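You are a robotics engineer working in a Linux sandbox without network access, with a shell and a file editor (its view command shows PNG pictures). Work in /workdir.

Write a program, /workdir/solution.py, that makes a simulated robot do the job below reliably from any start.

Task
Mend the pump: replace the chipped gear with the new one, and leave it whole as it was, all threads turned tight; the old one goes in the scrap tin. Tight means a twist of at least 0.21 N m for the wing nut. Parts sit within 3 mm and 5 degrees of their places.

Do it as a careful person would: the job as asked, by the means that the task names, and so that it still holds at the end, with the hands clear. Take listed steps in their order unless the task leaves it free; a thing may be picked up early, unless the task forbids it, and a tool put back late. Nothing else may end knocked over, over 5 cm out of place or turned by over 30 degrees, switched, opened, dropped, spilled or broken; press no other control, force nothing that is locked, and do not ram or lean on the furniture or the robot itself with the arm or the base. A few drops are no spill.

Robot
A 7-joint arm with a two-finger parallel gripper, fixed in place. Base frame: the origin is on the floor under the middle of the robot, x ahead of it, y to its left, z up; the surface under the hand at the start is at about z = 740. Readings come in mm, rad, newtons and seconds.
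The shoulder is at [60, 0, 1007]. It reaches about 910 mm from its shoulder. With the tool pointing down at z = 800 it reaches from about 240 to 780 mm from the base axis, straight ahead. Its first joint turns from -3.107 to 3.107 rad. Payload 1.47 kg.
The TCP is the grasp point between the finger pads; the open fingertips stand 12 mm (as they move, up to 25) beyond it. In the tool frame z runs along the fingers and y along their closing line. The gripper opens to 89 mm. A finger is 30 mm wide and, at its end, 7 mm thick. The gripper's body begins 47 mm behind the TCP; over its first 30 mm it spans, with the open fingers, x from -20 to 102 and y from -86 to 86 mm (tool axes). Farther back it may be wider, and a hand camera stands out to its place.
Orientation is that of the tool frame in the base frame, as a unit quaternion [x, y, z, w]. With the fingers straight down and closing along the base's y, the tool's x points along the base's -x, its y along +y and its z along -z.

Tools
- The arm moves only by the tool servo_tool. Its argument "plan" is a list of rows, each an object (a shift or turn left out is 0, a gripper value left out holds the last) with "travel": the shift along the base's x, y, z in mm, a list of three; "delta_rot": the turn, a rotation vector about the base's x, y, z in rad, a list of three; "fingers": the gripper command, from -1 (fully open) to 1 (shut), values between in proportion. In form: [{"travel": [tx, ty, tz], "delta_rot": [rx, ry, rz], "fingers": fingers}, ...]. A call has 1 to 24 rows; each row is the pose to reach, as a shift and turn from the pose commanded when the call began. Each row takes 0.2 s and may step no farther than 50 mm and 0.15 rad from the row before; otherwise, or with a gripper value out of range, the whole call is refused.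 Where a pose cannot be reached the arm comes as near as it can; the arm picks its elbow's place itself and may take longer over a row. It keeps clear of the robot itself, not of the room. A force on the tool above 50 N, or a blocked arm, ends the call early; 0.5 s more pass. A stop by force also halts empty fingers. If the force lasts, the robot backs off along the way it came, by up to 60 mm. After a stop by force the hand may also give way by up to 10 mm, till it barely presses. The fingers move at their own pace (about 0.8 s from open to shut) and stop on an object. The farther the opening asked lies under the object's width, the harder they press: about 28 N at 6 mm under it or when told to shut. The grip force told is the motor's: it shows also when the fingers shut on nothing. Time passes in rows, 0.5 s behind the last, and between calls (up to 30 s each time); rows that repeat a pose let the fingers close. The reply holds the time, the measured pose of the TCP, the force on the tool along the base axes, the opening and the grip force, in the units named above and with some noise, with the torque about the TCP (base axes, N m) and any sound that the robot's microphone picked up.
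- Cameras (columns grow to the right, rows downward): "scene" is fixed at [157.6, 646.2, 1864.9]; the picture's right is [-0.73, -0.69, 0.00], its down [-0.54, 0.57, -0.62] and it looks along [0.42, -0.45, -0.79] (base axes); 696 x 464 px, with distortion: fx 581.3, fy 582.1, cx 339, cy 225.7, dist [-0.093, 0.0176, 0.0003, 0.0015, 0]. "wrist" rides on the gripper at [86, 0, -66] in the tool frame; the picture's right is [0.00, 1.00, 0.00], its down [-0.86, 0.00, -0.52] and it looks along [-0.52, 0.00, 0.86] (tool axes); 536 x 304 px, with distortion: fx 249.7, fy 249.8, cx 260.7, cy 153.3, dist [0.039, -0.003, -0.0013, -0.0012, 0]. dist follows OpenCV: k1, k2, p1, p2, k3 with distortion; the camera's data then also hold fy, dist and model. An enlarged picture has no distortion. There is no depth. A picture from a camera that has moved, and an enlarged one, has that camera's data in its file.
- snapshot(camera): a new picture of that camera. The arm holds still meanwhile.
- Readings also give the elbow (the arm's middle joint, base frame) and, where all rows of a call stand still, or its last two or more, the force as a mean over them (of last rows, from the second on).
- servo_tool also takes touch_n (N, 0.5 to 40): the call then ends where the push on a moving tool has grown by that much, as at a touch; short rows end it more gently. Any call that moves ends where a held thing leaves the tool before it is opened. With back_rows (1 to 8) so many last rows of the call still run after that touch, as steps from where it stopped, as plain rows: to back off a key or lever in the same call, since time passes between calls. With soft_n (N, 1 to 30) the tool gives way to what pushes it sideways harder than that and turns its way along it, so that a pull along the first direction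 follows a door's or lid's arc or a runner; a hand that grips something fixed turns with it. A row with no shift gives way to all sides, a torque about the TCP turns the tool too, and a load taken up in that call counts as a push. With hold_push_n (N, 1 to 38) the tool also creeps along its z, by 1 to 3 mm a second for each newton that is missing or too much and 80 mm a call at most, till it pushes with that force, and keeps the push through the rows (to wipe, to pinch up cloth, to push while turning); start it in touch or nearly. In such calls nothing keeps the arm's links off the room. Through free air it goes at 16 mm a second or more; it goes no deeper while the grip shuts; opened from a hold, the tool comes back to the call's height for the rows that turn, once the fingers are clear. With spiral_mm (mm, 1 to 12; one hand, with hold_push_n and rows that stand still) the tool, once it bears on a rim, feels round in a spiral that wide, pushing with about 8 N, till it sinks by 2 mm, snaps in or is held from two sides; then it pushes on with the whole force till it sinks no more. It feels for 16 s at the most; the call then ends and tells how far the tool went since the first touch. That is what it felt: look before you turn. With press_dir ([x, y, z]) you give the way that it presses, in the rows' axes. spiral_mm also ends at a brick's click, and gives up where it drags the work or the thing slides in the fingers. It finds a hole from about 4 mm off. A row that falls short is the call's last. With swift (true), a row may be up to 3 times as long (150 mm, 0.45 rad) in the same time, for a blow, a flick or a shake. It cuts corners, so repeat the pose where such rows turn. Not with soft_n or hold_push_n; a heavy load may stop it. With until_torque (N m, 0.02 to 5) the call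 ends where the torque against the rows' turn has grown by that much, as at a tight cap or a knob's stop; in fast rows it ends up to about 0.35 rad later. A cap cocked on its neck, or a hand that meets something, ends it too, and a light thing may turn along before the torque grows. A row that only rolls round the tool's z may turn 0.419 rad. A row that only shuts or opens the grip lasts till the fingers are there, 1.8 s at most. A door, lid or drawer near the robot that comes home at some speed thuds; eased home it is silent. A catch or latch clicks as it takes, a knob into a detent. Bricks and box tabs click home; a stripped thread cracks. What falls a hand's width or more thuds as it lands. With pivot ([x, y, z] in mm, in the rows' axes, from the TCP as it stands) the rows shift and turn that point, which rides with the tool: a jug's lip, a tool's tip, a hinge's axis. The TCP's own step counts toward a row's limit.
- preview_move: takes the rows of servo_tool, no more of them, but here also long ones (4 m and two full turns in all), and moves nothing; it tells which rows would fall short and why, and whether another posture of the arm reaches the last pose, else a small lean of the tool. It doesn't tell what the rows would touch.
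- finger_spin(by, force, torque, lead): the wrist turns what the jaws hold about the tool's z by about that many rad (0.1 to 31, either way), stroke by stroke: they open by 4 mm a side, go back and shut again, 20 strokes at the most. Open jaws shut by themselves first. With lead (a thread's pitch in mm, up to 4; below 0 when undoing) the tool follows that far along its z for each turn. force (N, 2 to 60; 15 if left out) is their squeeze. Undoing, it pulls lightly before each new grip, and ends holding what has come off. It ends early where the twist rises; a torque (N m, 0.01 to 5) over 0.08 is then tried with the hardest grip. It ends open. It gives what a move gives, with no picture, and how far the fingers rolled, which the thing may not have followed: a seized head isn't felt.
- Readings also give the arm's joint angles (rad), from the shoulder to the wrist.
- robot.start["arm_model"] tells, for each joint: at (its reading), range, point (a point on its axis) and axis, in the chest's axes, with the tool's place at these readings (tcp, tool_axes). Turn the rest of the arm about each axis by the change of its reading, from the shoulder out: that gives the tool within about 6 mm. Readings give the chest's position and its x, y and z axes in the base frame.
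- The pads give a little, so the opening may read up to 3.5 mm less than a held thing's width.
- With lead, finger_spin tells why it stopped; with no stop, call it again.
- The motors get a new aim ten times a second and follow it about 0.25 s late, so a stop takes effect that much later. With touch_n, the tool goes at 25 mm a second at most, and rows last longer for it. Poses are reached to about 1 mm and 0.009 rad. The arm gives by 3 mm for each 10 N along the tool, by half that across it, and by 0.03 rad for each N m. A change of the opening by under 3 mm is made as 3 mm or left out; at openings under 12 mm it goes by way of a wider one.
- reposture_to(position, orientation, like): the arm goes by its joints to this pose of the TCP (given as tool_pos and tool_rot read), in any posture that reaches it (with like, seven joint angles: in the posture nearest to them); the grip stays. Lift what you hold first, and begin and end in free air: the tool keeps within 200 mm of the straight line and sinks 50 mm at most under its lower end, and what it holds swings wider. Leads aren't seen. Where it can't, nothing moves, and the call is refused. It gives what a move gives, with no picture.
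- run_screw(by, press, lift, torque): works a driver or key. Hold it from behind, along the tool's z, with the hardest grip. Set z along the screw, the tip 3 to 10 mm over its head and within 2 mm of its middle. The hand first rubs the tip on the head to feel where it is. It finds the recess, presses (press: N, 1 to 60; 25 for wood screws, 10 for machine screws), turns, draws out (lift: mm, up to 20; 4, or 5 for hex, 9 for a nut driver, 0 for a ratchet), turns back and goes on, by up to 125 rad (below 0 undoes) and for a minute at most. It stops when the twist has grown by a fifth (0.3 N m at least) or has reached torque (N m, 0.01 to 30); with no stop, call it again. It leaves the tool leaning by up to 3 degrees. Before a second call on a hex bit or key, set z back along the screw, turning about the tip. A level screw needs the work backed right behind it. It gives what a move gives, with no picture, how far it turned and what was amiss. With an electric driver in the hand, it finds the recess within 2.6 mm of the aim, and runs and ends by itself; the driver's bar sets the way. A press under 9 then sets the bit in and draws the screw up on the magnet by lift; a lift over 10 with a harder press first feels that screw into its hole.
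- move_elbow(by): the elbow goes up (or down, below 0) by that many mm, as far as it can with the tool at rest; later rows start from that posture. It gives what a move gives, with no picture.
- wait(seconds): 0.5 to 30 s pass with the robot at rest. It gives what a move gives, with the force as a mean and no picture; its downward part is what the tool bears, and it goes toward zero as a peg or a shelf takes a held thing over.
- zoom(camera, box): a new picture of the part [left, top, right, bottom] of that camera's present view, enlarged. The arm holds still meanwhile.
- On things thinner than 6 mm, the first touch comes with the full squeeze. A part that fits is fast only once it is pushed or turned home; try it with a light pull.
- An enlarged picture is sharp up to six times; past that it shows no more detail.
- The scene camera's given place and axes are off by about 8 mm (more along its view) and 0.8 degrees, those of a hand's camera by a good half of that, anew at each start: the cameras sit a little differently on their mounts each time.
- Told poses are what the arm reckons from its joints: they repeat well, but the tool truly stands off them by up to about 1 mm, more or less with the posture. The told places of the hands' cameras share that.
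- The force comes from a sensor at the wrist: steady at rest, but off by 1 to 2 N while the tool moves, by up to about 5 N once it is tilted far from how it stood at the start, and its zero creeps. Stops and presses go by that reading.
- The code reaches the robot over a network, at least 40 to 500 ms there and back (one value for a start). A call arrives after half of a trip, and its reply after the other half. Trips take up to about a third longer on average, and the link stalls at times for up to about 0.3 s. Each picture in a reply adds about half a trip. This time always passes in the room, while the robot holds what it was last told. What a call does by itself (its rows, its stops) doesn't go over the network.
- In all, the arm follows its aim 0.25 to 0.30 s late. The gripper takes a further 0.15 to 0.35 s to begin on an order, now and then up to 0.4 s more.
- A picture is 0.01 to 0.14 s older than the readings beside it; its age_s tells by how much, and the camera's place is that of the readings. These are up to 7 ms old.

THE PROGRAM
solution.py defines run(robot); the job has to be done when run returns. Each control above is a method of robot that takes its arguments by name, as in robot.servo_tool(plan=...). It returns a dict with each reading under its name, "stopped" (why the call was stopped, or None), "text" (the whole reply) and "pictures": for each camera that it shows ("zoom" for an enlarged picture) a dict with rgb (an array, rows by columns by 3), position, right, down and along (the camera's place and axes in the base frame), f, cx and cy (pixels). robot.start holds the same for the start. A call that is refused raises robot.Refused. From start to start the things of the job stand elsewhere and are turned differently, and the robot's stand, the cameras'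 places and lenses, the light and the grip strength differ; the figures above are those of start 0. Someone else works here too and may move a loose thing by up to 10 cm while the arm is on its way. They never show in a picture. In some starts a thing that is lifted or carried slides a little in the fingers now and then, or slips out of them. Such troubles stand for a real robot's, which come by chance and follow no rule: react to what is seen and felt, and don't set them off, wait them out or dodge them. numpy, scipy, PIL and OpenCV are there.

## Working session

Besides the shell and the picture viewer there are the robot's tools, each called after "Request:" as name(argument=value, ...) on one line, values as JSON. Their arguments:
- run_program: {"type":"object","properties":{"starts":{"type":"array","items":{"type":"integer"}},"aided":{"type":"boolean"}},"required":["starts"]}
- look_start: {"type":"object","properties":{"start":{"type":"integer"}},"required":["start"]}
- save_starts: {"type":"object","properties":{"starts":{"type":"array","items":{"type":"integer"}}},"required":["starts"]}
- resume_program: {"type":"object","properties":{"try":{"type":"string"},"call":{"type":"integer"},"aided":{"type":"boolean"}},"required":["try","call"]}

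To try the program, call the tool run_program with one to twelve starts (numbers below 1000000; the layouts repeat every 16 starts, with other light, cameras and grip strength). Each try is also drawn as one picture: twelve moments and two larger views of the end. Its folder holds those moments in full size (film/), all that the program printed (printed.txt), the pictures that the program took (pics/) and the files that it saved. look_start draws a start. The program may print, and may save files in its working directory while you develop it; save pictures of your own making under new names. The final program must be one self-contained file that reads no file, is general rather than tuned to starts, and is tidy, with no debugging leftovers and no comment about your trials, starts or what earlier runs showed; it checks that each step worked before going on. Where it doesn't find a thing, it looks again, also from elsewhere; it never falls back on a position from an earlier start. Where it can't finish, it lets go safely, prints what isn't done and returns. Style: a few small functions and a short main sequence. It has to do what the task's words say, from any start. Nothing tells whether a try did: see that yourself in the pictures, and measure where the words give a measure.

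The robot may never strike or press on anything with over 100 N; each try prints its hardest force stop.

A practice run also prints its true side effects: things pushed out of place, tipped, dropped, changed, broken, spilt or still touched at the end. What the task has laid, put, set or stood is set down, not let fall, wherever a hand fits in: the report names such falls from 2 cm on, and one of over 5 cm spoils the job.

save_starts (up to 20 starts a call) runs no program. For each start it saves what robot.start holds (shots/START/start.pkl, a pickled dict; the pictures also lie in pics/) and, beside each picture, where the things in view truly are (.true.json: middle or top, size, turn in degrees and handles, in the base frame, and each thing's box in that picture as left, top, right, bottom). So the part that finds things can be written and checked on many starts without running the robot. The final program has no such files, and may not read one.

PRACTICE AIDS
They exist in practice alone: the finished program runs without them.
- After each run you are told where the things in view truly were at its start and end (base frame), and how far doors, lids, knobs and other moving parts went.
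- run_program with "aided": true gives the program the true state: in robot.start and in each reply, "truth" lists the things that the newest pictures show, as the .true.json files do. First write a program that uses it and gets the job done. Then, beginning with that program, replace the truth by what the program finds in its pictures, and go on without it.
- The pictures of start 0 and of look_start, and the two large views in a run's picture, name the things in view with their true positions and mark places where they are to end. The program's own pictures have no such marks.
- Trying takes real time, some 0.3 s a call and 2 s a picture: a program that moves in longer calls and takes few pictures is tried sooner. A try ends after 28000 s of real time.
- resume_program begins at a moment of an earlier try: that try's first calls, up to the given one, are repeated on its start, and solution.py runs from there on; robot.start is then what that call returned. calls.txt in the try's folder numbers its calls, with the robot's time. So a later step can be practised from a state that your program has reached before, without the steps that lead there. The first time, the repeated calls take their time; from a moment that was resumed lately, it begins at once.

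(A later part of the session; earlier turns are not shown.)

```bash
cd /workdir; cat src/finding.py src/skills.py
```

```text
from vision import *
from hand import *


# ---------------------------------------------------------------- knowing where things are

FAIR, SURE, CLEAR = 0.26, 0.33, 0.46            # scores: enough where a thing is expected, anywhere, to look no further


class Setback(Exception):
    """A step didn't work out and has to be tried again."""


class Bench:
    """The hand, the things and where they were last seen, and what the hand holds."""

    def __init__(self, robot):
        self.hand = Hand(robot)
        self.lens = robot.start["pictures"]["wrist"]
        self.mount, self.correction = inverse(self.hand.tool) @ camera_pose(self.lens), np.eye(4)
        self.cap = Part("shaft cap", CAP, 0, CAP_RESTS, (18, 0, 91), 9, yellow=True)
        self.pulley = Part("pulley", PULLEY, 0, PULLEY_RESTS, (18, 0, 62), 38)
        self.nuts = [Part("wing nut", NUT, PI, NUT_RESTS, (x, 0, 52), 12, yellow=True) for x in (52, -52)]
        self.cover = Part("cover", COVER, 2 * PI, [Rest(0, 58, 2.5)], (0, 0, 42), 58)
        self.old = Part("chipped gear", GEAR, PI / 5, GEAR_RESTS, (-18, 0, 14), 28)
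        self.new = Part("new gear", GEAR, PI / 5, GEAR_RESTS, (-18, 0, 14), 28)
        self.new.seated = False
        self.parts = [self.cap, self.pulley, *self.nuts, self.cover, self.old, self.new]
        self.pump = Thing("pump", self.assembly(), 2 * PI, side=-PI / 2, height=105)
        self.tin = Thing("scrap tin", TIN, PI, height=190)
        self.held, self.in_hand, self.charts, self.setbacks = None, None, [], 0

    def assembly(self):
        """The pump with those parts on it that show from outside."""
        fitted = [(part.shape, part.seat) for part in (self.cap, self.pulley, self.cover) if part.seated]
        return joined((BODY, pose()), *fitted, spacing=1.5)

    def place_parts(self):
        for part in self.parts:
            if part.seated:
                part.pose, part.felt = self.pump.pose @ part.seat, True

    def things(self, but=None):
        """Shapes and poses of all else that is known to be on the bench."""
        others = [thing for thing in (self.pump, self.tin, *self.parts) if thing not in (but, self.held)
                  and thing.pose is not None and not (but is self.pump and thing in self.parts and thing.seated)]
        return [(BODY if thing is self.pump else thing.shape, thing.pose) for thing in others]

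    def below(self, point):
        """The place on the bench under that point."""
        return np.r_[point[:2], self.pump.pose[2, 3] - 4]

    def load(self):
        return [(self.held.shape, self.hand.tool @ self.in_hand)] if self.held else []

    # ---- moving among them

    def move(self, *path, **options):
        """As Hand.move, but a stop that wasn't asked for, or a lost load, is a setback."""
        trouble, part = self.hand.move(*path, **options), self.held
        if part and ("left the tool" in (trouble or "") or self.hand.gap < 0.5 * part.width):
            self.held, part.pose, part.near = None, None, self.below(self.hand.now)
            raise Setback(f"the {part.name} slipped out of the fingers")
        if trouble and (trouble == "out of reach" or not {"touch_n", "until_torque", "hold_push_n"} & set(options)):
            raise Setback(f"the arm stopped: {trouble}")
        return trouble

    def travel(self, goal, *opening):
        """Go to the goal over the top of everything. The hand only turns about the vertical while it is upright."""
        here, goal = self.hand.aim, wound(goal)
        ends = [here, state(here, here[3]), state(goal, goal[3]), goal]
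        top = max([shape.highest(where) for shape, where in self.things()], default=900)
        hang = max([30] + [end[2] - self.held.shape.lowest(tool_pose(end) @ self.in_hand) for end in ends if self.held])
        path = [here]
        for end in ends:
            end = drawn_in(raised(end, max(top + hang + 10 - end[2], 0)))
            path += [end] if np.abs((end - path[-1]) * [1, 1, 1, 30, 30, 30]).max() > 2 else []
        self.move(*path[1:], goal, *opening)

    def view_from(self, point, yaw, height, ahead=0.0):
        """Hold the hand that high above the point and that far short of it, with empty fingers wide open."""
        opening = [89] if not self.held and self.hand.gap < 85 else []
        self.travel(drawn_in(eased(state(carry(pose(point, yaw), (-ahead, 0, height)), yaw))), *opening)

    def side(self, thing):
        """The hand's yaw for looking at the thing and gripping it. It is another one after each setback."""
        return yaw_of(self.pump.pose) + thing.side + (0, -0.9, 0.9, PI)[self.setbacks % 4]

    # ---- looking at them

    def look(self, point=None, half=None):
        """An enlarged wrist picture that shows half mm around the point, or all that the camera sees."""
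        size = np.array(self.lens["rgb"].shape[1::-1])
        box = np.r_[0, 0, size]
        if point is not None:
            local = carry(inverse(self.hand.tool @ self.mount @ self.correction), point)
            pixel = local[:2] / max(local[2], 1) * self.lens["f"] + [self.lens["cx"], self.lens["cy"]]
            margin = np.clip(half * self.lens["f"] / max(local[2], 1), 25, size[1] / 2)
            pixel = np.clip(pixel, margin, size - margin)
            box = np.r_[pixel - margin, pixel + margin]
        picture = self.hand.call("zoom", camera="wrist", box=[int(edge) for edge in box])["pictures"]["zoom"]
        return View(tones_of(picture["rgb"]), camera_pose(picture) @ self.correction, picture["f"],
                    (picture["cx"], picture["cy"]), fingers(self.hand.tool, self.hand.gap) + self.load())

    def refine(self, thing, where, views, felt=False):
        """How surely all the views show the thing at about that pose, and the pose that suits the last one."""
        shape, spin, start = thing.shape, 0.2 if thing.period else 0, thing.shape.radius / 12 + 1
        views = [view.behind([pair for pair in self.things(thing) if pair[0] is not TIN]) for view in views]
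        if thing in self.parts and not felt:
            where = fit(shape, where, views, [5, 5, 5, 0.1, 0.1, 0.2], start)[0]
        if tilt_of(where) < 0.08:
            where = pose(shape.middle(where), yaw_of(where)) @ pose(-shape.centre)
            where = fit(shape, where, views, [5, 5, 0 if felt else 3, 0, 0, spin], start)[0]
        fits = [fit(shape, where, [view], [2, 2, 0, 0, 0, spin], 1)[0] for view in views] if views[1:] else [where]
        return min(score(shape, at, view) for at, view in zip(fits, views)), fits[-1]

    def recognise(self, thing, view, centre, half):
        """The score and pose of what looks most like the thing, resting within half mm of centre."""
        found = [self.refine(thing, where, [view]) for where in guesses(thing.shape, thing.lyings, view, centre, half)]
        found = [(sure, where) for sure, where in found
                 if (not thing.yellow or view.is_yellow(thing.shape, where)) and not self.taken(thing, where)]
        return max(found, key=lambda pair: pair[0] - 0.03 * tilt_of(pair[1]), default=(0, None))

    def taken(self, thing, where):
        """Whether something else is known to be there."""
        middle = thing.shape.middle(where)
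        return thing in self.parts and not self.at_seat(thing, where) and any(
            shape is not TIN and shape.contains(carry(inverse(at), middle))
            or shape is thing.shape and apart(shape.middle(at), middle) < 0.6 * shape.radius
            for shape, at in self.things(thing))

    def at_seat(self, part, where, within=4.0):
        """Whether the part at that pose stands upright in line with its seat."""
        return apart(where[:3, 3], (self.pump.pose @ part.seat)[:3, 3]) < within and tilt_of(where) < 0.15

    def which_end(self, part, sure, where, view):
        """The score and pose of the part as found or end for end, going by the edges in which the two differ."""
        other = part.reversed(where)
        if other is not None:
            surer, other = self.refine(part, other, [view])
            view = view.behind(self.things(part))
            if surer > FAIR and telling(part.shape, other, where, view) > telling(part.shape, where, other, view):
                return surer, other
        return sure, where

    def sight(self, thing, least, *earlier):
        """Look for the thing where it should be, then close by. Returns the view if it was seen."""
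        shape = thing.shape
        view = self.look(thing.middle, shape.radius + (10 if earlier else 20))
        sure, where = self.refine(thing, thing.pose, [*earlier, view], thing.felt)
        if sure < CLEAR or thing in self.parts and not thing.felt:
            surer, other = self.recognise(thing, view, np.r_[thing.middle[:2], shape.lowest(thing.pose)], 40)
            if surer > max(SURE, sure + 0.08):
                sure, where, thing.felt = surer, thing.alike(other, thing.pose), False
        if thing in self.parts and not thing.felt:
            sure, where = self.which_end(thing, sure, where, view)
        if sure < least:
            return None
        thing.pose = where
        return view

    def perches(self, thing):
        """Places on the pump and in the tin where a part may have come to lie."""
        if thing not in self.parts:
            return []
        top = 52 if self.cover.seated else 42
        on_pump = [thing.seat[:3, 3], (40, 0, 10), (-40, 0, 10), (30, 0, top), (-30, 0, top), (18, 0, 90)]
        return [*carry(self.pump.pose, on_pump), *carry(self.tin.pose, [(-25, 0, 4), (25, 0, 4)])]

    def search(self, thing):
        """Look the bench over from several sides, and closer at all that stands out. Yields likely poses."""
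        radius, tried = thing.shape.radius, []
        half = max(0.6 * radius + 15, 40)
        for *shift, turn in [(0, 0, -0.3), (0, 0, -1.5), (0, 0, 1.5), (-80, -250, -0.3), (-80, 250, -0.3)]:
            centre, found = thing.near + [*shift, 0], []
            self.view_from(centre, bearing(centre) + turn, 260, 70)
            places = standouts(self.look().behind(self.things(thing)), centre + UP * 15, 240, min(radius, 60))
            for place in sorted([*places[:8] - UP * 15, *self.perches(thing)], key=lambda at: apart(at, centre)):
                sure, where = self.recognise(thing, self.look(place + UP * 15, 0.8 * radius + half), place, half)
                if sure > FAIR and all(apart(thing.shape.middle(where), other) > 10 for other in tried):
                    found.append((sure, where))
                    if sure > CLEAR:
                        tried.append(thing.shape.middle(where))
                        break
            yield from [where for _, where in sorted(found, key=lambda pair: -pair[0])[:2]]

    def see(self, thing, least=FAIR):
        """Look at the thing from right above, following it if it has shifted. Returns the view if it was seen."""
        for _ in range(3):
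            before = thing.middle
            self.view_from(before, self.side(thing), thing.height)
            view = self.sight(thing, least)
            if view is None or apart(before, thing.middle) < 15:
                return view
        return None

    def find(self, thing):
        """Make sure where the thing is, searching for it with an empty hand if need be. Returns a view of it."""
        last = thing.pose
        if last is not None:
            thing.near = self.below(thing.middle)
            if view := self.see(thing):
                return view
        for where in [] if self.held else self.search(thing):
            thing.pose, thing.felt = where, False
            if view := self.see(thing, SURE):
                return view
            thing.pose = last
        raise Setback(f"the {thing.name} isn't to be seen")

    def inspect(self):
        """Measure how the held part sits in the fingers."""
        shape, tool = self.held.shape, self.hand.tool
        view = self.look(shape.middle(tool @ self.in_hand), shape.radius + 6)
        view.camera, view.blockers = inverse(tool) @ view.camera, fingers(np.eye(4), self.hand.gap)
        fits = [fit(shape, pose((0, 0, slip)) @ self.in_hand, [view], [1, 0.4, 2.5, 0.005, 0.06, 0.1], 2)[0]
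                for slip in (0, -3, 3)]
        best = max(fits, key=lambda where: score(shape, where, view))
        if score(shape, best, view) > FAIR:
            self.in_hand = best
        if tilt_of(FLIP @ self.in_hand) < 0.07:
            middle = shape.middle(self.in_hand)
            self.in_hand = pose(middle) @ FLIP @ pose(yaw=yaw_of(FLIP @ self.in_hand)) @ pose(-shape.centre)

    def free_spot(self, part):
        """A bare, even place for the part, near the pump and well clear of everything."""
        half = abs(carry(pose(yaw=yaw_of(self.pump.pose)), part.shape.corners)[:, :2]).max(0) + 18
        spread = np.min([unevenness(chart, half)[::5, ::5].ravel() for chart in self.charts], axis=0)
        spots = self.charts[0].plane[::5, ::5].reshape(-1, 3)
        taken = np.vstack([carry(where, shape.points[::20]) for shape, where in self.things()])
        room = KDTree(taken[:, :2]).query(spots[:, :2])[0] - part.shape.radius
        out, away = (np.linalg.norm((spots - point)[:, :2], axis=1) for point in (SHOULDER, self.pump.middle))
        cost = 400 * spread + away + 6 * np.maximum(70 - room, 0) + 10 * np.maximum(abs(out - 480) - 160, 0)
        return spots[np.argsort(cost)[8 * self.setbacks]]
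from finding import *


# ---------------------------------------------------------------- choosing a pose for the hand

SPARE = 16                                      # how much wider than a part the fingers open


def hand_boxes(gap):
    """Low and high corners of boxes round one half of the hand, in the tool frame."""
    y, tip = gap / 2, reach(gap)
    return np.array([[(-15, y, tip - 12), (15, y + 7, tip)], [(-15, y, tip - 40), (15, y + 14, tip - 12)],
                     [(-20, y, -47), (20, y + 40, tip - 40)], [(-20, -1, -77), (102, 86, -47)],
                     [(-50, -1, -300), (105, 86, -77)]])


def hand_corners(part):
    """All corners of the hand, open round the part and shut on it."""
    boxes = np.vstack([hand_boxes(part.width), hand_boxes(part.width + SPARE)])
    corners = np.array([corner for low, high in boxes for corner in product(*zip(low, high))])
    return np.vstack([corners, corners * [1, -1, 1]])


def easiest(bench, options, part, floor):
    """Of the (cost, tool pose) options the one that the arm reaches best without touching anything."""
    boxes, corners = hand_boxes(part.width + SPARE), hand_corners(part)
    points = np.vstack([carry(where, shape.points[::2]) for shape, where in bench.things(part)])
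    ranked = []
    for cost, tool in options:
        goal = wound(state_of(tool, 0))
        lean, twist = np.hypot(*goal[4:]), goal[3] - bearing(goal) + PI
        if overreach(goal) < 0 and lean < 1.25 and abs(twist) < 2.85 - lean and carry(tool, corners)[:, 2].min() > floor:
            cost += 3 * abs(wrap(goal[3] - bench.side(part))) + 100 * max(lean - 0.6, 0) * abs(np.cos(twist))
            ranked.append((cost, goal))
    best, choice = np.inf, None
    for cost, goal in sorted(ranked, key=lambda pair: pair[0]):
        if cost >= best:
            break
        local = carry(inverse(tool_pose(goal)), points)
        local[:, 1] = abs(local[:, 1])
        clear = np.maximum(boxes[:, 0] - local[:, None], local[:, None] - boxes[:, 1]).max(2).min(1)
        cost += 0.2 * (np.maximum(3 - clear, 0) ** 2).sum()
        if cost < best:
            best, choice = cost, goal
    if choice is None:
        raise Setback(f"the hand can't get there with the {part.name}")
    return choice


def grips_from_top(bench, part):
    tips = wing_grip(bench, part) - part.pose[2, 3] if on_stud(bench, part) else part.rest.waist
    for spin, pitch in product((0, PI) if part.period > 1 else np.arange(20) * PI / 10, (0, -0.25, 0.25, -0.5, 0.5)):
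        yield 60 * abs(pitch), (part.pose @ pose(UP * (tips + 15 * abs(np.sin(pitch))), spin)
                                @ pose(turn=(0, pitch, 0)) @ pose(UP * reach(part.width)) @ FLIP)


def grips_from_side(part):
    """Across the axis of a tumbled part, leaning towards its top, so that the hand can then stand it up."""
    axis, waist = part.pose[:3, 2], carry(part.pose, UP * part.rest.waist)
    line = axis if axis[2] > -0.95 else part.pose[:3, 0]
    spins = np.arange(12) * PI / 6 if part.rest.tilt == 180 and not part.period else (0, PI)
    for spin, pitch, aside, depth in product(spins, (-0.5, -0.25, 0, 0.25), (6, 2), range(3, 9)):
        tool = (pose(waist, np.arctan2(line[1], line[0]) + spin) @ pose(turn=(0, pitch, 0)) @ FLIP
                @ pose((aside, 0, depth - reach(part.width))))
        askew = np.arctan2(axis @ tool[:3, 0], -axis @ tool[:3, 2]) % (2 * PI)
        yield (90 if part.rest.tilt > 90 else 30) * askew - 1.5 * depth - aside, tool


def plan_grip(bench, part):
    """The hand's state for gripping the part where it is."""
    options = grips_from_side(part) if part.tumbled else grips_from_top(bench, part)
    return easiest(bench, options, part, part.shape.lowest(part.pose))


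def plan_rest(bench, spots, righting):
    """The hand's state for setting the held part on one of the spots; with righting, as upright as it goes."""
    part, hold, options = bench.held, inverse(bench.in_hand), []
    square, corners = pose(yaw=np.arctan2(hold[0, 1], hold[1, 1])), carry(hold, hand_corners(part))
    for tilt, yaw in product(np.arange(-31, 32) / 10, np.arange(12) * PI / 6 + yaw_of(bench.pump.pose)):
        turned = pose(yaw=yaw) @ pose(turn=(0, tilt, 0)) @ square
        lean, lowest = tilt_of(turned @ hold @ FLIP), part.shape.lowest(turned)
        drop = max(lowest + 0.5 - carry(turned, corners)[:, 2].min(), 0)
        if lean < 1.25 and drop < 12:
            turned[:3, 3] = np.r_[-part.shape.middle(turned)[:2], drop - lowest]
            cost = 80 * abs(tilt) * righting + 20 * lean + 3 * drop
            options += [(cost + 0.1 * apart(spot, spots[0]), pose(spot) @ turned @ hold) for spot in spots]
    return easiest(bench, options, part, spots[0][2])


# ---------------------------------------------------------------- taking and putting down

def grasp(bench, part):
    """Look at the part from above and again from close by, and shut the fingers on it."""
    far = bench.find(part)
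    goal, before, width = plan_grip(bench, part), part.pose, part.width
    clear = max(part.shape.highest(part.pose) - backed(goal, -reach(width))[2] + 10, 24)
    bench.travel(drawn_in(backed(goal, clear + 45)), width + SPARE)
    bench.move(backed(goal, clear + 10))
    seen = bench.sight(part, FAIR, far)
    change, shift = part.pose @ inverse(before), part.middle - part.shape.middle(before)
    if not seen or np.linalg.norm(shift) > 12 or Rotation.from_matrix(change[:3, :3]).magnitude() > 0.35:
        raise Setback(f"the {part.name} has moved")
    goal = goal + np.r_[shift, 0, 0, 0] if part.tumbled else state_of(change @ tool_pose(goal), goal[3])
    bench.move(backed(goal, clear))
    if bench.move(goal, step=5, settle=1, touch_n=5) and np.linalg.norm((bench.hand.now - goal)[:3]) > 3:
        raise Setback(f"something is in the way at the {part.name}")
    bench.move(0)
    if abs(bench.hand.gap - width) > 2.5:
        raise Setback(f"the fingers missed the {part.name}")


def take(bench, part):
    """Grip the part, free it and lift it."""
    grasp(bench, part)
    if on_stud(bench, part):
        unscrew(bench, part)
    start, rise = bench.hand.aim, 8 + part.slide * bench.at_seat(part, part.pose)
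    bench.in_hand = inverse(bench.hand.tool) @ part.pose
    bench.in_hand[1, 3] = 0
    bench.held, part.seated = part, False
    if bench.move(raised(start, rise), step=5, touch_n=30 if part is bench.cap else 12):
        bench.move(start, step=3, touch_n=20)
        let_go(bench)
        raise Setback(f"the {part.name} is stuck")
    bench.move(drawn_in(raised(bench.hand.aim, 25)))
    bench.inspect()


def held_straight(bench):
    return tilt_of(FLIP @ bench.in_hand) < 0.12


def let_go(bench):
    part, bench.held = bench.held, None
    part.pose = bench.hand.tool @ bench.in_hand
    part.felt = held_straight(bench) and tilt_of(part.pose) < 0.08
    bench.move(bench.hand.gap + SPARE, bench.hand.aim, backed(bench.hand.aim, 36), step=18)


def set_down(bench, spots, righting):
    """Lower the held part on one of the spots till it touches, and let go."""
    goal = plan_rest(bench, spots, righting)
    bench.travel(drawn_in(raised(goal, 45)))
    bench.move(raised(goal, 18))
    if not bench.move(raised(goal, -22), step=3, touch_n=3):
        raise Setback("there is nothing to set it on")
    let_go(bench)


def park(bench):
    set_down(bench, [bench.free_spot(bench.held)], righting=True)


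# ---------------------------------------------------------------- wing nuts

def on_stud(bench, part):
    return part in bench.nuts and any(bench.at_seat(nut, part.pose) for nut in bench.nuts)


def wing_grip(bench, nut):
    """The fingertips' height on the wings of a nut on its stud: they have to shut above the stud's end."""
    return max(nut.pose[2, 3] + nut.rest.waist, bench.pump.pose[2, 3] + 65.3)


def is_fast(bench):
    """Whether what the fingers hold withstands a light pull."""
    hand, before = bench.hand, bench.hand.now[2]
    bench.move(raised(hand.aim, 3), settle=1)
    risen = hand.now[2] - before
    bench.move(raised(hand.aim, -3))
    return risen < 1.5


def stroke(bench, nut, way, **options):
    """Turn the gripped nut by about half a turn, off (1) or on (-1), after a new grip if the wrist needs it."""
    hand = bench.hand
    end = bearing(hand.aim) - 3 + 1.6 * way
    if (end - hand.aim[3]) * way < 0.5:
        grip = state((*nut.pose[:2, 3], wing_grip(bench, nut) + reach(nut.width)), hand.aim[3])
        again = rolled(grip, -way * PI)
        bench.move(14, raised(grip, 9), raised(again, 9), again, again, 0)
        if abs(hand.gap - nut.width) > 1.5:
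            raise Setback("the fingers missed the wings")
    start = hand.aim[3]
    stopped = bench.move(rolled(hand.aim, end - start), **options)
    turned = hand.aim[3] - start
    nut.pose = pose(nut.pose[:3, 3] + UP * turned / (2 * PI), yaw_of(nut.pose) + turned)      # 1 mm pitch
    return stopped


def unscrew(bench, nut):
    for _ in range(20):
        if nut.pose[2, 3] > (bench.pump.pose @ nut.seat)[2, 3] + 4 and not is_fast(bench):
            return
        stroke(bench, nut, 1)
    raise Setback("the wing nut doesn't come off")


def tighten(bench):
    """Turn on in small steps till the twist is well over 0.21 N m. Returns whether it got there."""
    twists = [0.0]
    for _ in range(14):
        bench.move(rolled(bench.hand.aim, -0.05), settle=1)
        twists.append(bench.hand.reading["wrist_torque"][2])
        if min(twists[-2:]) > 0.3:
            return True
    return False


def screw_on(bench, nut):
    """Turn the held nut, which rests on its stud, down tight."""
    bench.held, nut.pose = None, bench.hand.tool @ bench.in_hand
    top, tight, caught = nut.pose[2, 3], (bench.pump.pose @ nut.seat)[2, 3], False
    for _ in range(24):
        if stroke(bench, nut, -1, until_torque=0.15, roll=0.4 if nut.pose[2, 3] > tight + 2 else 0.2) and tighten(bench):
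            nut.seat = pose(nut.seat[:3, 3], bench.hand.now[3] - yaw_of(bench.pump.pose))
            bench.held, bench.in_hand = nut, inverse(bench.hand.tool) @ bench.pump.pose @ nut.seat
            return
        caught = caught or is_fast(bench)
        if not caught:
            nut.pose[2, 3] = top
    raise Setback("the wing nut doesn't get tight")


# ---------------------------------------------------------------- fitting

def mesh(bench, view):
    """Turn the gears' seat so that their teeth fall between those of the drive gear."""
    starts = [bench.pump.pose @ pose((18, 0, 14.3), k * PI / 20) for k in range(4)]
    fits = [fit(DRIVE, where, [view], [0.3, 0.3, 0, 0, 0, 0.2], 2)[0] for where in starts]
    drive = max(fits, key=lambda where: score(DRIVE, where, view))
    bench.old.seat = bench.new.seat = pose(bench.new.seat[:3, 3], PI / 10 - yaw_of(inverse(bench.pump.pose) @ drive))


def locate_pump(bench):
    """Look at the pump, and so at the seats of all its parts."""
    pump, height = bench.pump, bench.pump.pose[2, 3]
    pump.shape = bench.assembly()
    view = bench.find(pump)
    if not pump.felt:
        pump.pose[2, 3], pump.felt = height, True
        view = bench.find(pump)
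    if not bench.cover.seated:
        mesh(bench, view)
    bench.place_parts()


def push_in(bench, goal, short):
    """Lower the held part towards the goal, feeling for the way if it stops more than short mm above it."""
    hand, part = bench.hand, bench.held
    sway = 4 / part.shape.radius

    def arrives():
        if not bench.move(np.r_[hand.aim[:2], goal[2] - 8, hand.aim[3:]], step=4, touch_n=4):
            raise Setback(f"the {part.name} missed its seat")
        return hand.now[2] - goal[2] < short

    if arrives() or arrives():
        return
    for _ in range(2):
        bench.move(settle=2, hold_push_n=8, spiral_mm=3)
        if arrives():
            return
        bench.move(rolled(hand.aim, sway), rolled(hand.aim, -sway), hand.aim, roll=sway / 4, hold_push_n=4)
        if arrives():
            return
    bench.move(raised(hand.aim, part.slide + 8), step=6)
    raise Setback(f"the {part.name} doesn't go in")


def insert(bench, part):
    """Bring the held part over its seat and slide it down."""
    seat, above = bench.pump.pose @ part.seat, 115 - part.seat[2, 3]
    spins = np.arange(0, 2 * PI - 0.01, part.period if part in (bench.new, bench.cover) else PI / 10)
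    goal = easiest(bench, [(0, seat @ pose(yaw=spin) @ inverse(bench.in_hand)) for spin in spins], part, seat[2, 3] - 9)
    target = tool_pose(goal) @ bench.in_hand
    bench.travel(raised(goal, above))
    bench.inspect()
    goal = state_of(target @ inverse(bench.in_hand), goal[3])
    bench.move(raised(goal, above - 5))
    push_in(bench, goal, 8 if part in (bench.cap, *bench.nuts) else 3.5)


def snap_on(bench):
    for force in (10, 15, 20):
        bench.move(raised(bench.hand.aim, -14), step=2, touch_n=force)
    if not is_fast(bench):
        raise Setback("the cap doesn't hold")
    bench.move(raised(bench.hand.aim, -8), step=2, touch_n=12)
```

```bash
cd /workdir; cat src/job.py; cat dev/mk.sh dev/dbg.py dev/drop.py dev/sum.sh dev/lg.sh dev/f.sh dev/ed.py; ls; ls dev
```

```text
from skills import *


# ---------------------------------------------------------------- the job

HOME = (430, 130, 1050)                         # free air, where the arm sorts out its posture
AHEAD = np.array([600.0, 150.0, 750.0])         # where the search for the pump begins


def calibrate(bench):
    """Find the pump, and from four views and a touch on its cap both its place and the camera's true one."""
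    pump, hand, views = bench.pump, bench.hand, []
    pump.near = AHEAD
    bench.find(pump)
    for k, side in enumerate((35, -35, -35, 35)):
        yaw = bearing(pump.middle) - 0.3 - k * PI / 2
        bench.view_from(carry(pose(pump.middle, yaw), (0, side, 0)), yaw, pump.height, 10)
        views.append(bench.look(pump.middle, 75))
    loose = [6, 6, 6, 0.02, 0.02, 0.02]
    where, correction = fit(pump.shape, pump.pose, views, [5, 5, 3, 0, 0, 0.05] + loose, 12)
    top = state(carry(where, (18, 0, 107 + reach(0))), hand.aim[3])
    bench.travel(raised(top, 14), 0)
    if not bench.move(raised(top, -12), step=2, touch_n=2):
        raise Setback("the pump isn't where it was seen")
    where[2, 3] += hand.now[2] - top[2]
    bench.move(raised(top, 30))
    where, correction = fit(pump.shape, where, views, [5, 5, 0, 0, 0, 0.05] + loose, 6)
    for view in views:
        view.camera = view.camera @ correction
    if min(score(pump.shape, where, view) for view in views) < FAIR:
        raise Setback("the views of the pump disagree")
    bench.correction, pump.pose, pump.felt = bench.correction @ correction, where, True
    bench.place_parts()


def survey(bench):
    """Chart the bench before the pump, and find the tin and the new gear."""
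    foot = bench.below(bench.pump.middle)
    before, bench.charts = foot - np.r_[150 * unit((foot - SHOULDER)[:2]), 0], []
    for side in (130, -130):
        bench.view_from(before + [0, side, 0], bearing(before) - 0.3, 300, 70)
        bench.charts.append(bench.look().overhead(before, 340, 2.0))
    for thing in (bench.tin, bench.new):
        thing.near = bench.below(carry(bench.pump.pose, (-170, 0, 0)))
        bench.find(thing)


def take_off(bench, part):
    locate_pump(bench)
    take(bench, part)
    park(bench)


def scrap(bench, gear):
    """Stand the gear in the tin and see that it is there."""
    tin = bench.tin

    def is_in_tin():
        bench.find(gear)
        return (np.abs(carry(inverse(tin.pose), gear.middle)) < (55, 40, 35)).all()

    bench.find(tin)
    locate_pump(bench)
    if bench.setbacks > 3 and is_in_tin():
        return
    take(bench, gear)
    bench.find(tin)
    set_down(bench, [carry(tin.pose, (x, y, 4)) for x in (0, -30, 30) for y in (0, -16, 16)], righting=False)
    if not is_in_tin():
        raise Setback("the chipped gear isn't in the tin")


def take_straight(bench, part):
    """Take the part, and stand it up and take it anew till it is held from its top."""
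    for _ in range(4):
        take(bench, part)
        if held_straight(bench):
            return
        park(bench)
    raise Setback(f"the {part.name} doesn't stand up")


def put_on(bench, part):
    """Fit the part to the pump, make it fast, and see that it sits right."""
    locate_pump(bench)
    take_straight(bench, part)
    insert(bench, part)
    if part is bench.cap:
        snap_on(bench)
    if part in bench.nuts:
        screw_on(bench, part)
    let_go(bench)
    part.seated = True
    locate_pump(bench)
    part.seated = bool(bench.see(part)) and bench.at_seat(part, part.pose, within=2.5)
    if not part.seated:
        raise Setback(f"the {part.name} doesn't sit right")


def free_hand(bench):
    """After a setback: put down what is held, or else open the fingers and draw them back."""
    if bench.held:
        park(bench)
    else:
        bench.move(min(bench.hand.gap + SPARE, 89), bench.hand.aim, drawn_in(backed(bench.hand.aim, 40)))


def persist(bench, step, *arguments):
    """Do a step, again after each setback. Returns whether it worked."""
    hand = bench.hand
    for bench.setbacks in range(8):
        try:
            if bench.setbacks:
                free_hand(bench)
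            if abs(hand.reading["joint angles"][2]) > 0.6:
                bench.travel(eased(state(HOME, hand.aim[3])))
                hand.unfold(hand.aim)
            step(bench, *arguments)
            return True
        except (Setback, hand.robot.Refused) as setback:
            print(f"Setback: {setback}.")
    return False


def run(robot):
    bench = Bench(robot)
    bench.hand.unfold(state(HOME, 0))
    outer = [bench.cap, bench.pulley, *bench.nuts, bench.cover]
    steps = ([("find the pump", calibrate), ("find the tin and the new gear", survey)]
             + [(f"take off the {part.name}", take_off, part) for part in outer]
             + [("put the chipped gear in the tin", scrap, bench.old)]
             + [(f"fit the {part.name}", put_on, part) for part in [bench.new, *outer[::-1]]])
    while steps and persist(bench, *steps[0][1:]):
        steps.pop(0)
    persist(bench, free_hand)
    bench.hand.move(drawn_in(raised(bench.hand.aim, 80)))
    print("Not done: " + ", ".join(step[0] for step in steps) + "." if steps else "The pump is mended.")
#!/bin/sh
cd /workdir; python dev/build.py solution.py src/geom.py src/parts.py src/vision.py src/hand.py src/finding.py src/skills.py src/job.py "$@"
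python -m pyflakes solution.py 2>/dev/null; wc -l solution.py
import pickle, time, traceback, builtins
LOG = open('log.txt', 'w', buffering=1)
def log(*a): builtins.print(*a, file=LOG)
def print(*a): builtins.print(*a); log('!!', *a)
def brief(r):
    s = '; '.join(l for l in r['text'].split('\n') if not l.startswith(('chest', 'elbow', 'joint angles', 'tool_rot', 'joints allow', 'mean force')))
    for a, b in (('ft_force', 'F'), ('wrist_torque', 'T'), ('finger_gap', 'gap'), ('finger_force', 'gf'), ('tool_pos', 'p'), ('clock: ', ''), ('the force on the tool changed by as much as was asked', 'touch'), ("the commanded pose now lies on the row's line, as far along as the tool got", 'online')): s = s.replace(a, b)
    return s
_call = Hand.call
COUNT = [0, 0]; TRUTH = []; DBG = {}
def call(self, control, **k):
    r = _call(self, control, **k); COUNT[0] += 1
    if r.get('truth'): TRUTH[:] = r['truth']
    if control not in ('zoom', 'snapshot'):
        n = self.now
        log('#%d' % COUNT[0], control.replace('servo_tool', ''), {a: b for a, b in k.items() if a not in ('plan', 'position', 'orientation', 'like')} or '', brief(r), 'yaw %.0f lean %.0f' % (np.degrees(n[3]), np.degrees(np.hypot(*n[4:]))), 'j', ' '.join('%.1f' % q for q in self.reading['joint angles']))
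    else:
        COUNT[1] += 1; pic = r['pictures']['zoom']; b = DBG.get('bench')
        log('#%d' % COUNT[0], 'zoom d%03d' % COUNT[1])
        pickle.dump(dict(pic=pic, truth=r.get('truth'), last={k: v for k, v in self.reading.items() if k != 'pictures'}, correction=b.correction, state=snap(b)), open('d%03d.pkl' % COUNT[1], 'wb'))
    return r
Hand.call = call
KEYS = ['cap', 'pulley', 'nut0', 'nut1', 'cover', 'old', 'new', 'pump', 'tin']
def snap(b):
    ts = b.parts + [b.pump, b.tin]
    return dict(pose={k: t.pose for k, t in zip(KEYS, ts)}, felt={k: t.felt for k, t in zip(KEYS, ts)}, seated={k: t.seated for k, t in zip(KEYS, b.parts)}, held=KEYS[ts.index(b.held)] if b.held else None, in_hand=b.in_hand)
NAMES = {'shaft cap': 'yellow shaft cap', 'pulley': 'belt pulley', 'cover': 'pump cover', 'pump': 'pump body'}
def versus(thing, where):
    m = thing.shape.middle(where) if thing.name != 'pump' else carry(where, (0, 0, 32))
    s = '%s at %s yaw %.1f tilt %.1f' % (thing.name, m.round(1), np.degrees(yaw_of(where)), np.degrees(tilt_of(where)))
    ts = sorted([t for t in TRUTH if t['name'] == NAMES.get(thing.name, thing.name)], key=lambda t: np.linalg.norm(m - t['centre']))
    return s + (' | err %s yaw %s tilt %s' % ((m - ts[0]['centre']).round(1), ts[0]['yaw'], ts[0]['tilt']) if ts else '')
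def wrap_method(name, after):
    f = getattr(Bench, name)
    def g(self, *a, **k):
        DBG['bench'] = self; t = time.process_time(); r = f(self, *a, **k); after(self, r, time.process_time() - t, *a); return r
    setattr(Bench, name, g)
wrap_method('__init__', lambda *a: None)
def _ref(b, r, t, thing, where, views, felt=False):
    if DBG.get('rec') is None: log('    REFINE%d%s %.2f' % (len(views), 'f' * bool(felt), r[0]), versus(thing, r[1]))
    else: DBG['rec'].append((round(float(r[0]), 2), int(np.degrees(tilt_of(r[1])))))
wrap_method('refine', _ref)
_recognise = Bench.recognise
def recognise(b, thing, view, centre, half, *a):
    DBG['rec'] = []; t = time.process_time(); r = _recognise(b, thing, view, centre, half, *a); rec = sorted(DBG.pop('rec'), reverse=True)[:4]
    log('    RECOG %.2f' % r[0], thing.name, centre.round(), rec, '%.1fs' % (time.process_time() - t), versus(thing, r[1]) if r[0] > FAIR else ''); return r
Bench.recognise = recognise
wrap_method('inspect', lambda b, r, t: log('    INHAND', b.in_hand[:3, 3].round(1), 'pitch %.1f' % np.degrees(np.arctan2(b.in_hand[0, 2], -b.in_hand[2, 2])), versus(b.held, b.hand.tool @ b.in_hand)))
wrap_method('free_spot', lambda b, r, t, p: log('    SPOT', r.round(), '%.1fs' % t))
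wrap_method('place_parts', lambda b, r, t: log('    PUMP', versus(b.pump, b.pump.pose), b.correction[:3, 3].round(1), 'gear %.1f' % np.degrees(yaw_of(b.new.seat))))
_persist = persist
def persist(bench, step, *a):
    log('=====', step.__name__, *[x.name for x in a]); return _persist(bench, step, *a)
_run = run
def run(robot):
    try: _run(robot)
    except Exception: log(traceback.format_exc()); raise
def toss(bench, part, rng):
    spot = bench.free_spot(part)
    yaw = bearing(spot) - PI + rng.choice([-1, 1]) * PI / 2
    pitch, height = rng.choice([1.2, -1.2]), rng.uniform(115, 150)
    goal = state_of(pose(spot + UP * height, yaw) @ pose(turn=(0, pitch, 0)) @ FLIP, yaw)
    bench.travel(goal); log('TOSS', part.name, pitch, height)
    part.near, part.pose, bench.held = bench.below(goal), None, None
    bench.move(bench.hand.gap + 20, goal, goal)
def first(bench, part, rng):
    if part.seated: locate_pump(bench)
    take(bench, part); toss(bench, part, rng)
def again(bench, part, rng):
    take_straight(bench, part); toss(bench, part, rng)
def last(bench, part):
    take_straight(bench, part); park(bench)
def _run(robot):
    bench = Bench(robot); rng = np.random.default_rng(int(robot.start['pictures']['wrist']['rgb'].sum()))
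    bench.hand.unfold(state(HOME, 0))
    persist(bench, calibrate); persist(bench, survey)
    for part in (bench.cap, bench.pulley, bench.new, bench.nuts[0]):
        for step in (first, again, again) if part in bench.nuts else (first, again):
            log('=====', step.__name__, part.name)
            if not _persist(bench, step, part, rng): print('FAILED', part.name); break
        else:
            if not persist(bench, last, part): print('FAILED', part.name)
        if bench.held: bench.held = None; bench.move(89)
#!/bin/sh
for d in /workdir/runs/$1_start*; do echo "## $(basename $d): $(grep -c '^#' $d/log.txt) calls, $(grep '^#' $d/log.txt | grep -o ' [0-9.]*; p:' | tail -1) $(grep -h 'Traceback' $d/log.txt)"; awk '/^=====/{s=$0} /^!!/{print NR, substr(s,7), $0} /heard/{match($0,/heard: [a-z, ]*/); h=h" ["substr(s,7)": "substr($0,RSTART+7,RLENGTH-11)"]"} END{print h}' $d/log.txt; done
#!/bin/sh
# lg.sh run from to
sed -n "$2,$3p" /workdir/runs/$1/log.txt | sed 's/; F: \[\([^]]*\)\]; T: [^;]*;/ F[\1]/; s/ j [-0-9. ]*$//; s/; gf: [0-9.]*//; s/the commanded pose is now the measured one//' | cut -c1-${4:-200}
#!/bin/sh
/workdir/dev/lg.sh $1 $2 $3 ${4:-175} | grep -v '^#[0-9]*  *[0-9.]*; p' | grep -v 'RECOG 0.[01]' | awk '/zoom/{z=$3; next}{print z, $0; z=""}'; echo
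def sub(f,a,b):
    f='/workdir/'+f; s=open(f).read(); assert s.count(a)==1,(f,a,s.count(a)); open(f,'w').write(s.replace(a,b))
dev
pics
runs
shots
solution.py
src
start0
aid.py
aided.py
aided_lib.py
all_scene.png
all_wrist.png
base.py
build.py
cal12.pkl
cal12.py
cal14.pkl
cal14.py
data.py
dbg.py
dims.py
drop.py
e1.py
e2.py
e3.py
ed.py
f.sh
ik.py
lg.sh
m1.png
m2.png
mk.sh
mont.py
p1.py
p2.py
rp.py
show.sh
src_v1
src_v2
stats.py
sum.sh
t1.py
t10.py
t11.py
t12.py
t13.py
t14.py
t15.py
t16.py
t2.py
t3.py
t4.py
t5.py
t6.py
t7.py
t8.py
t9.py
```

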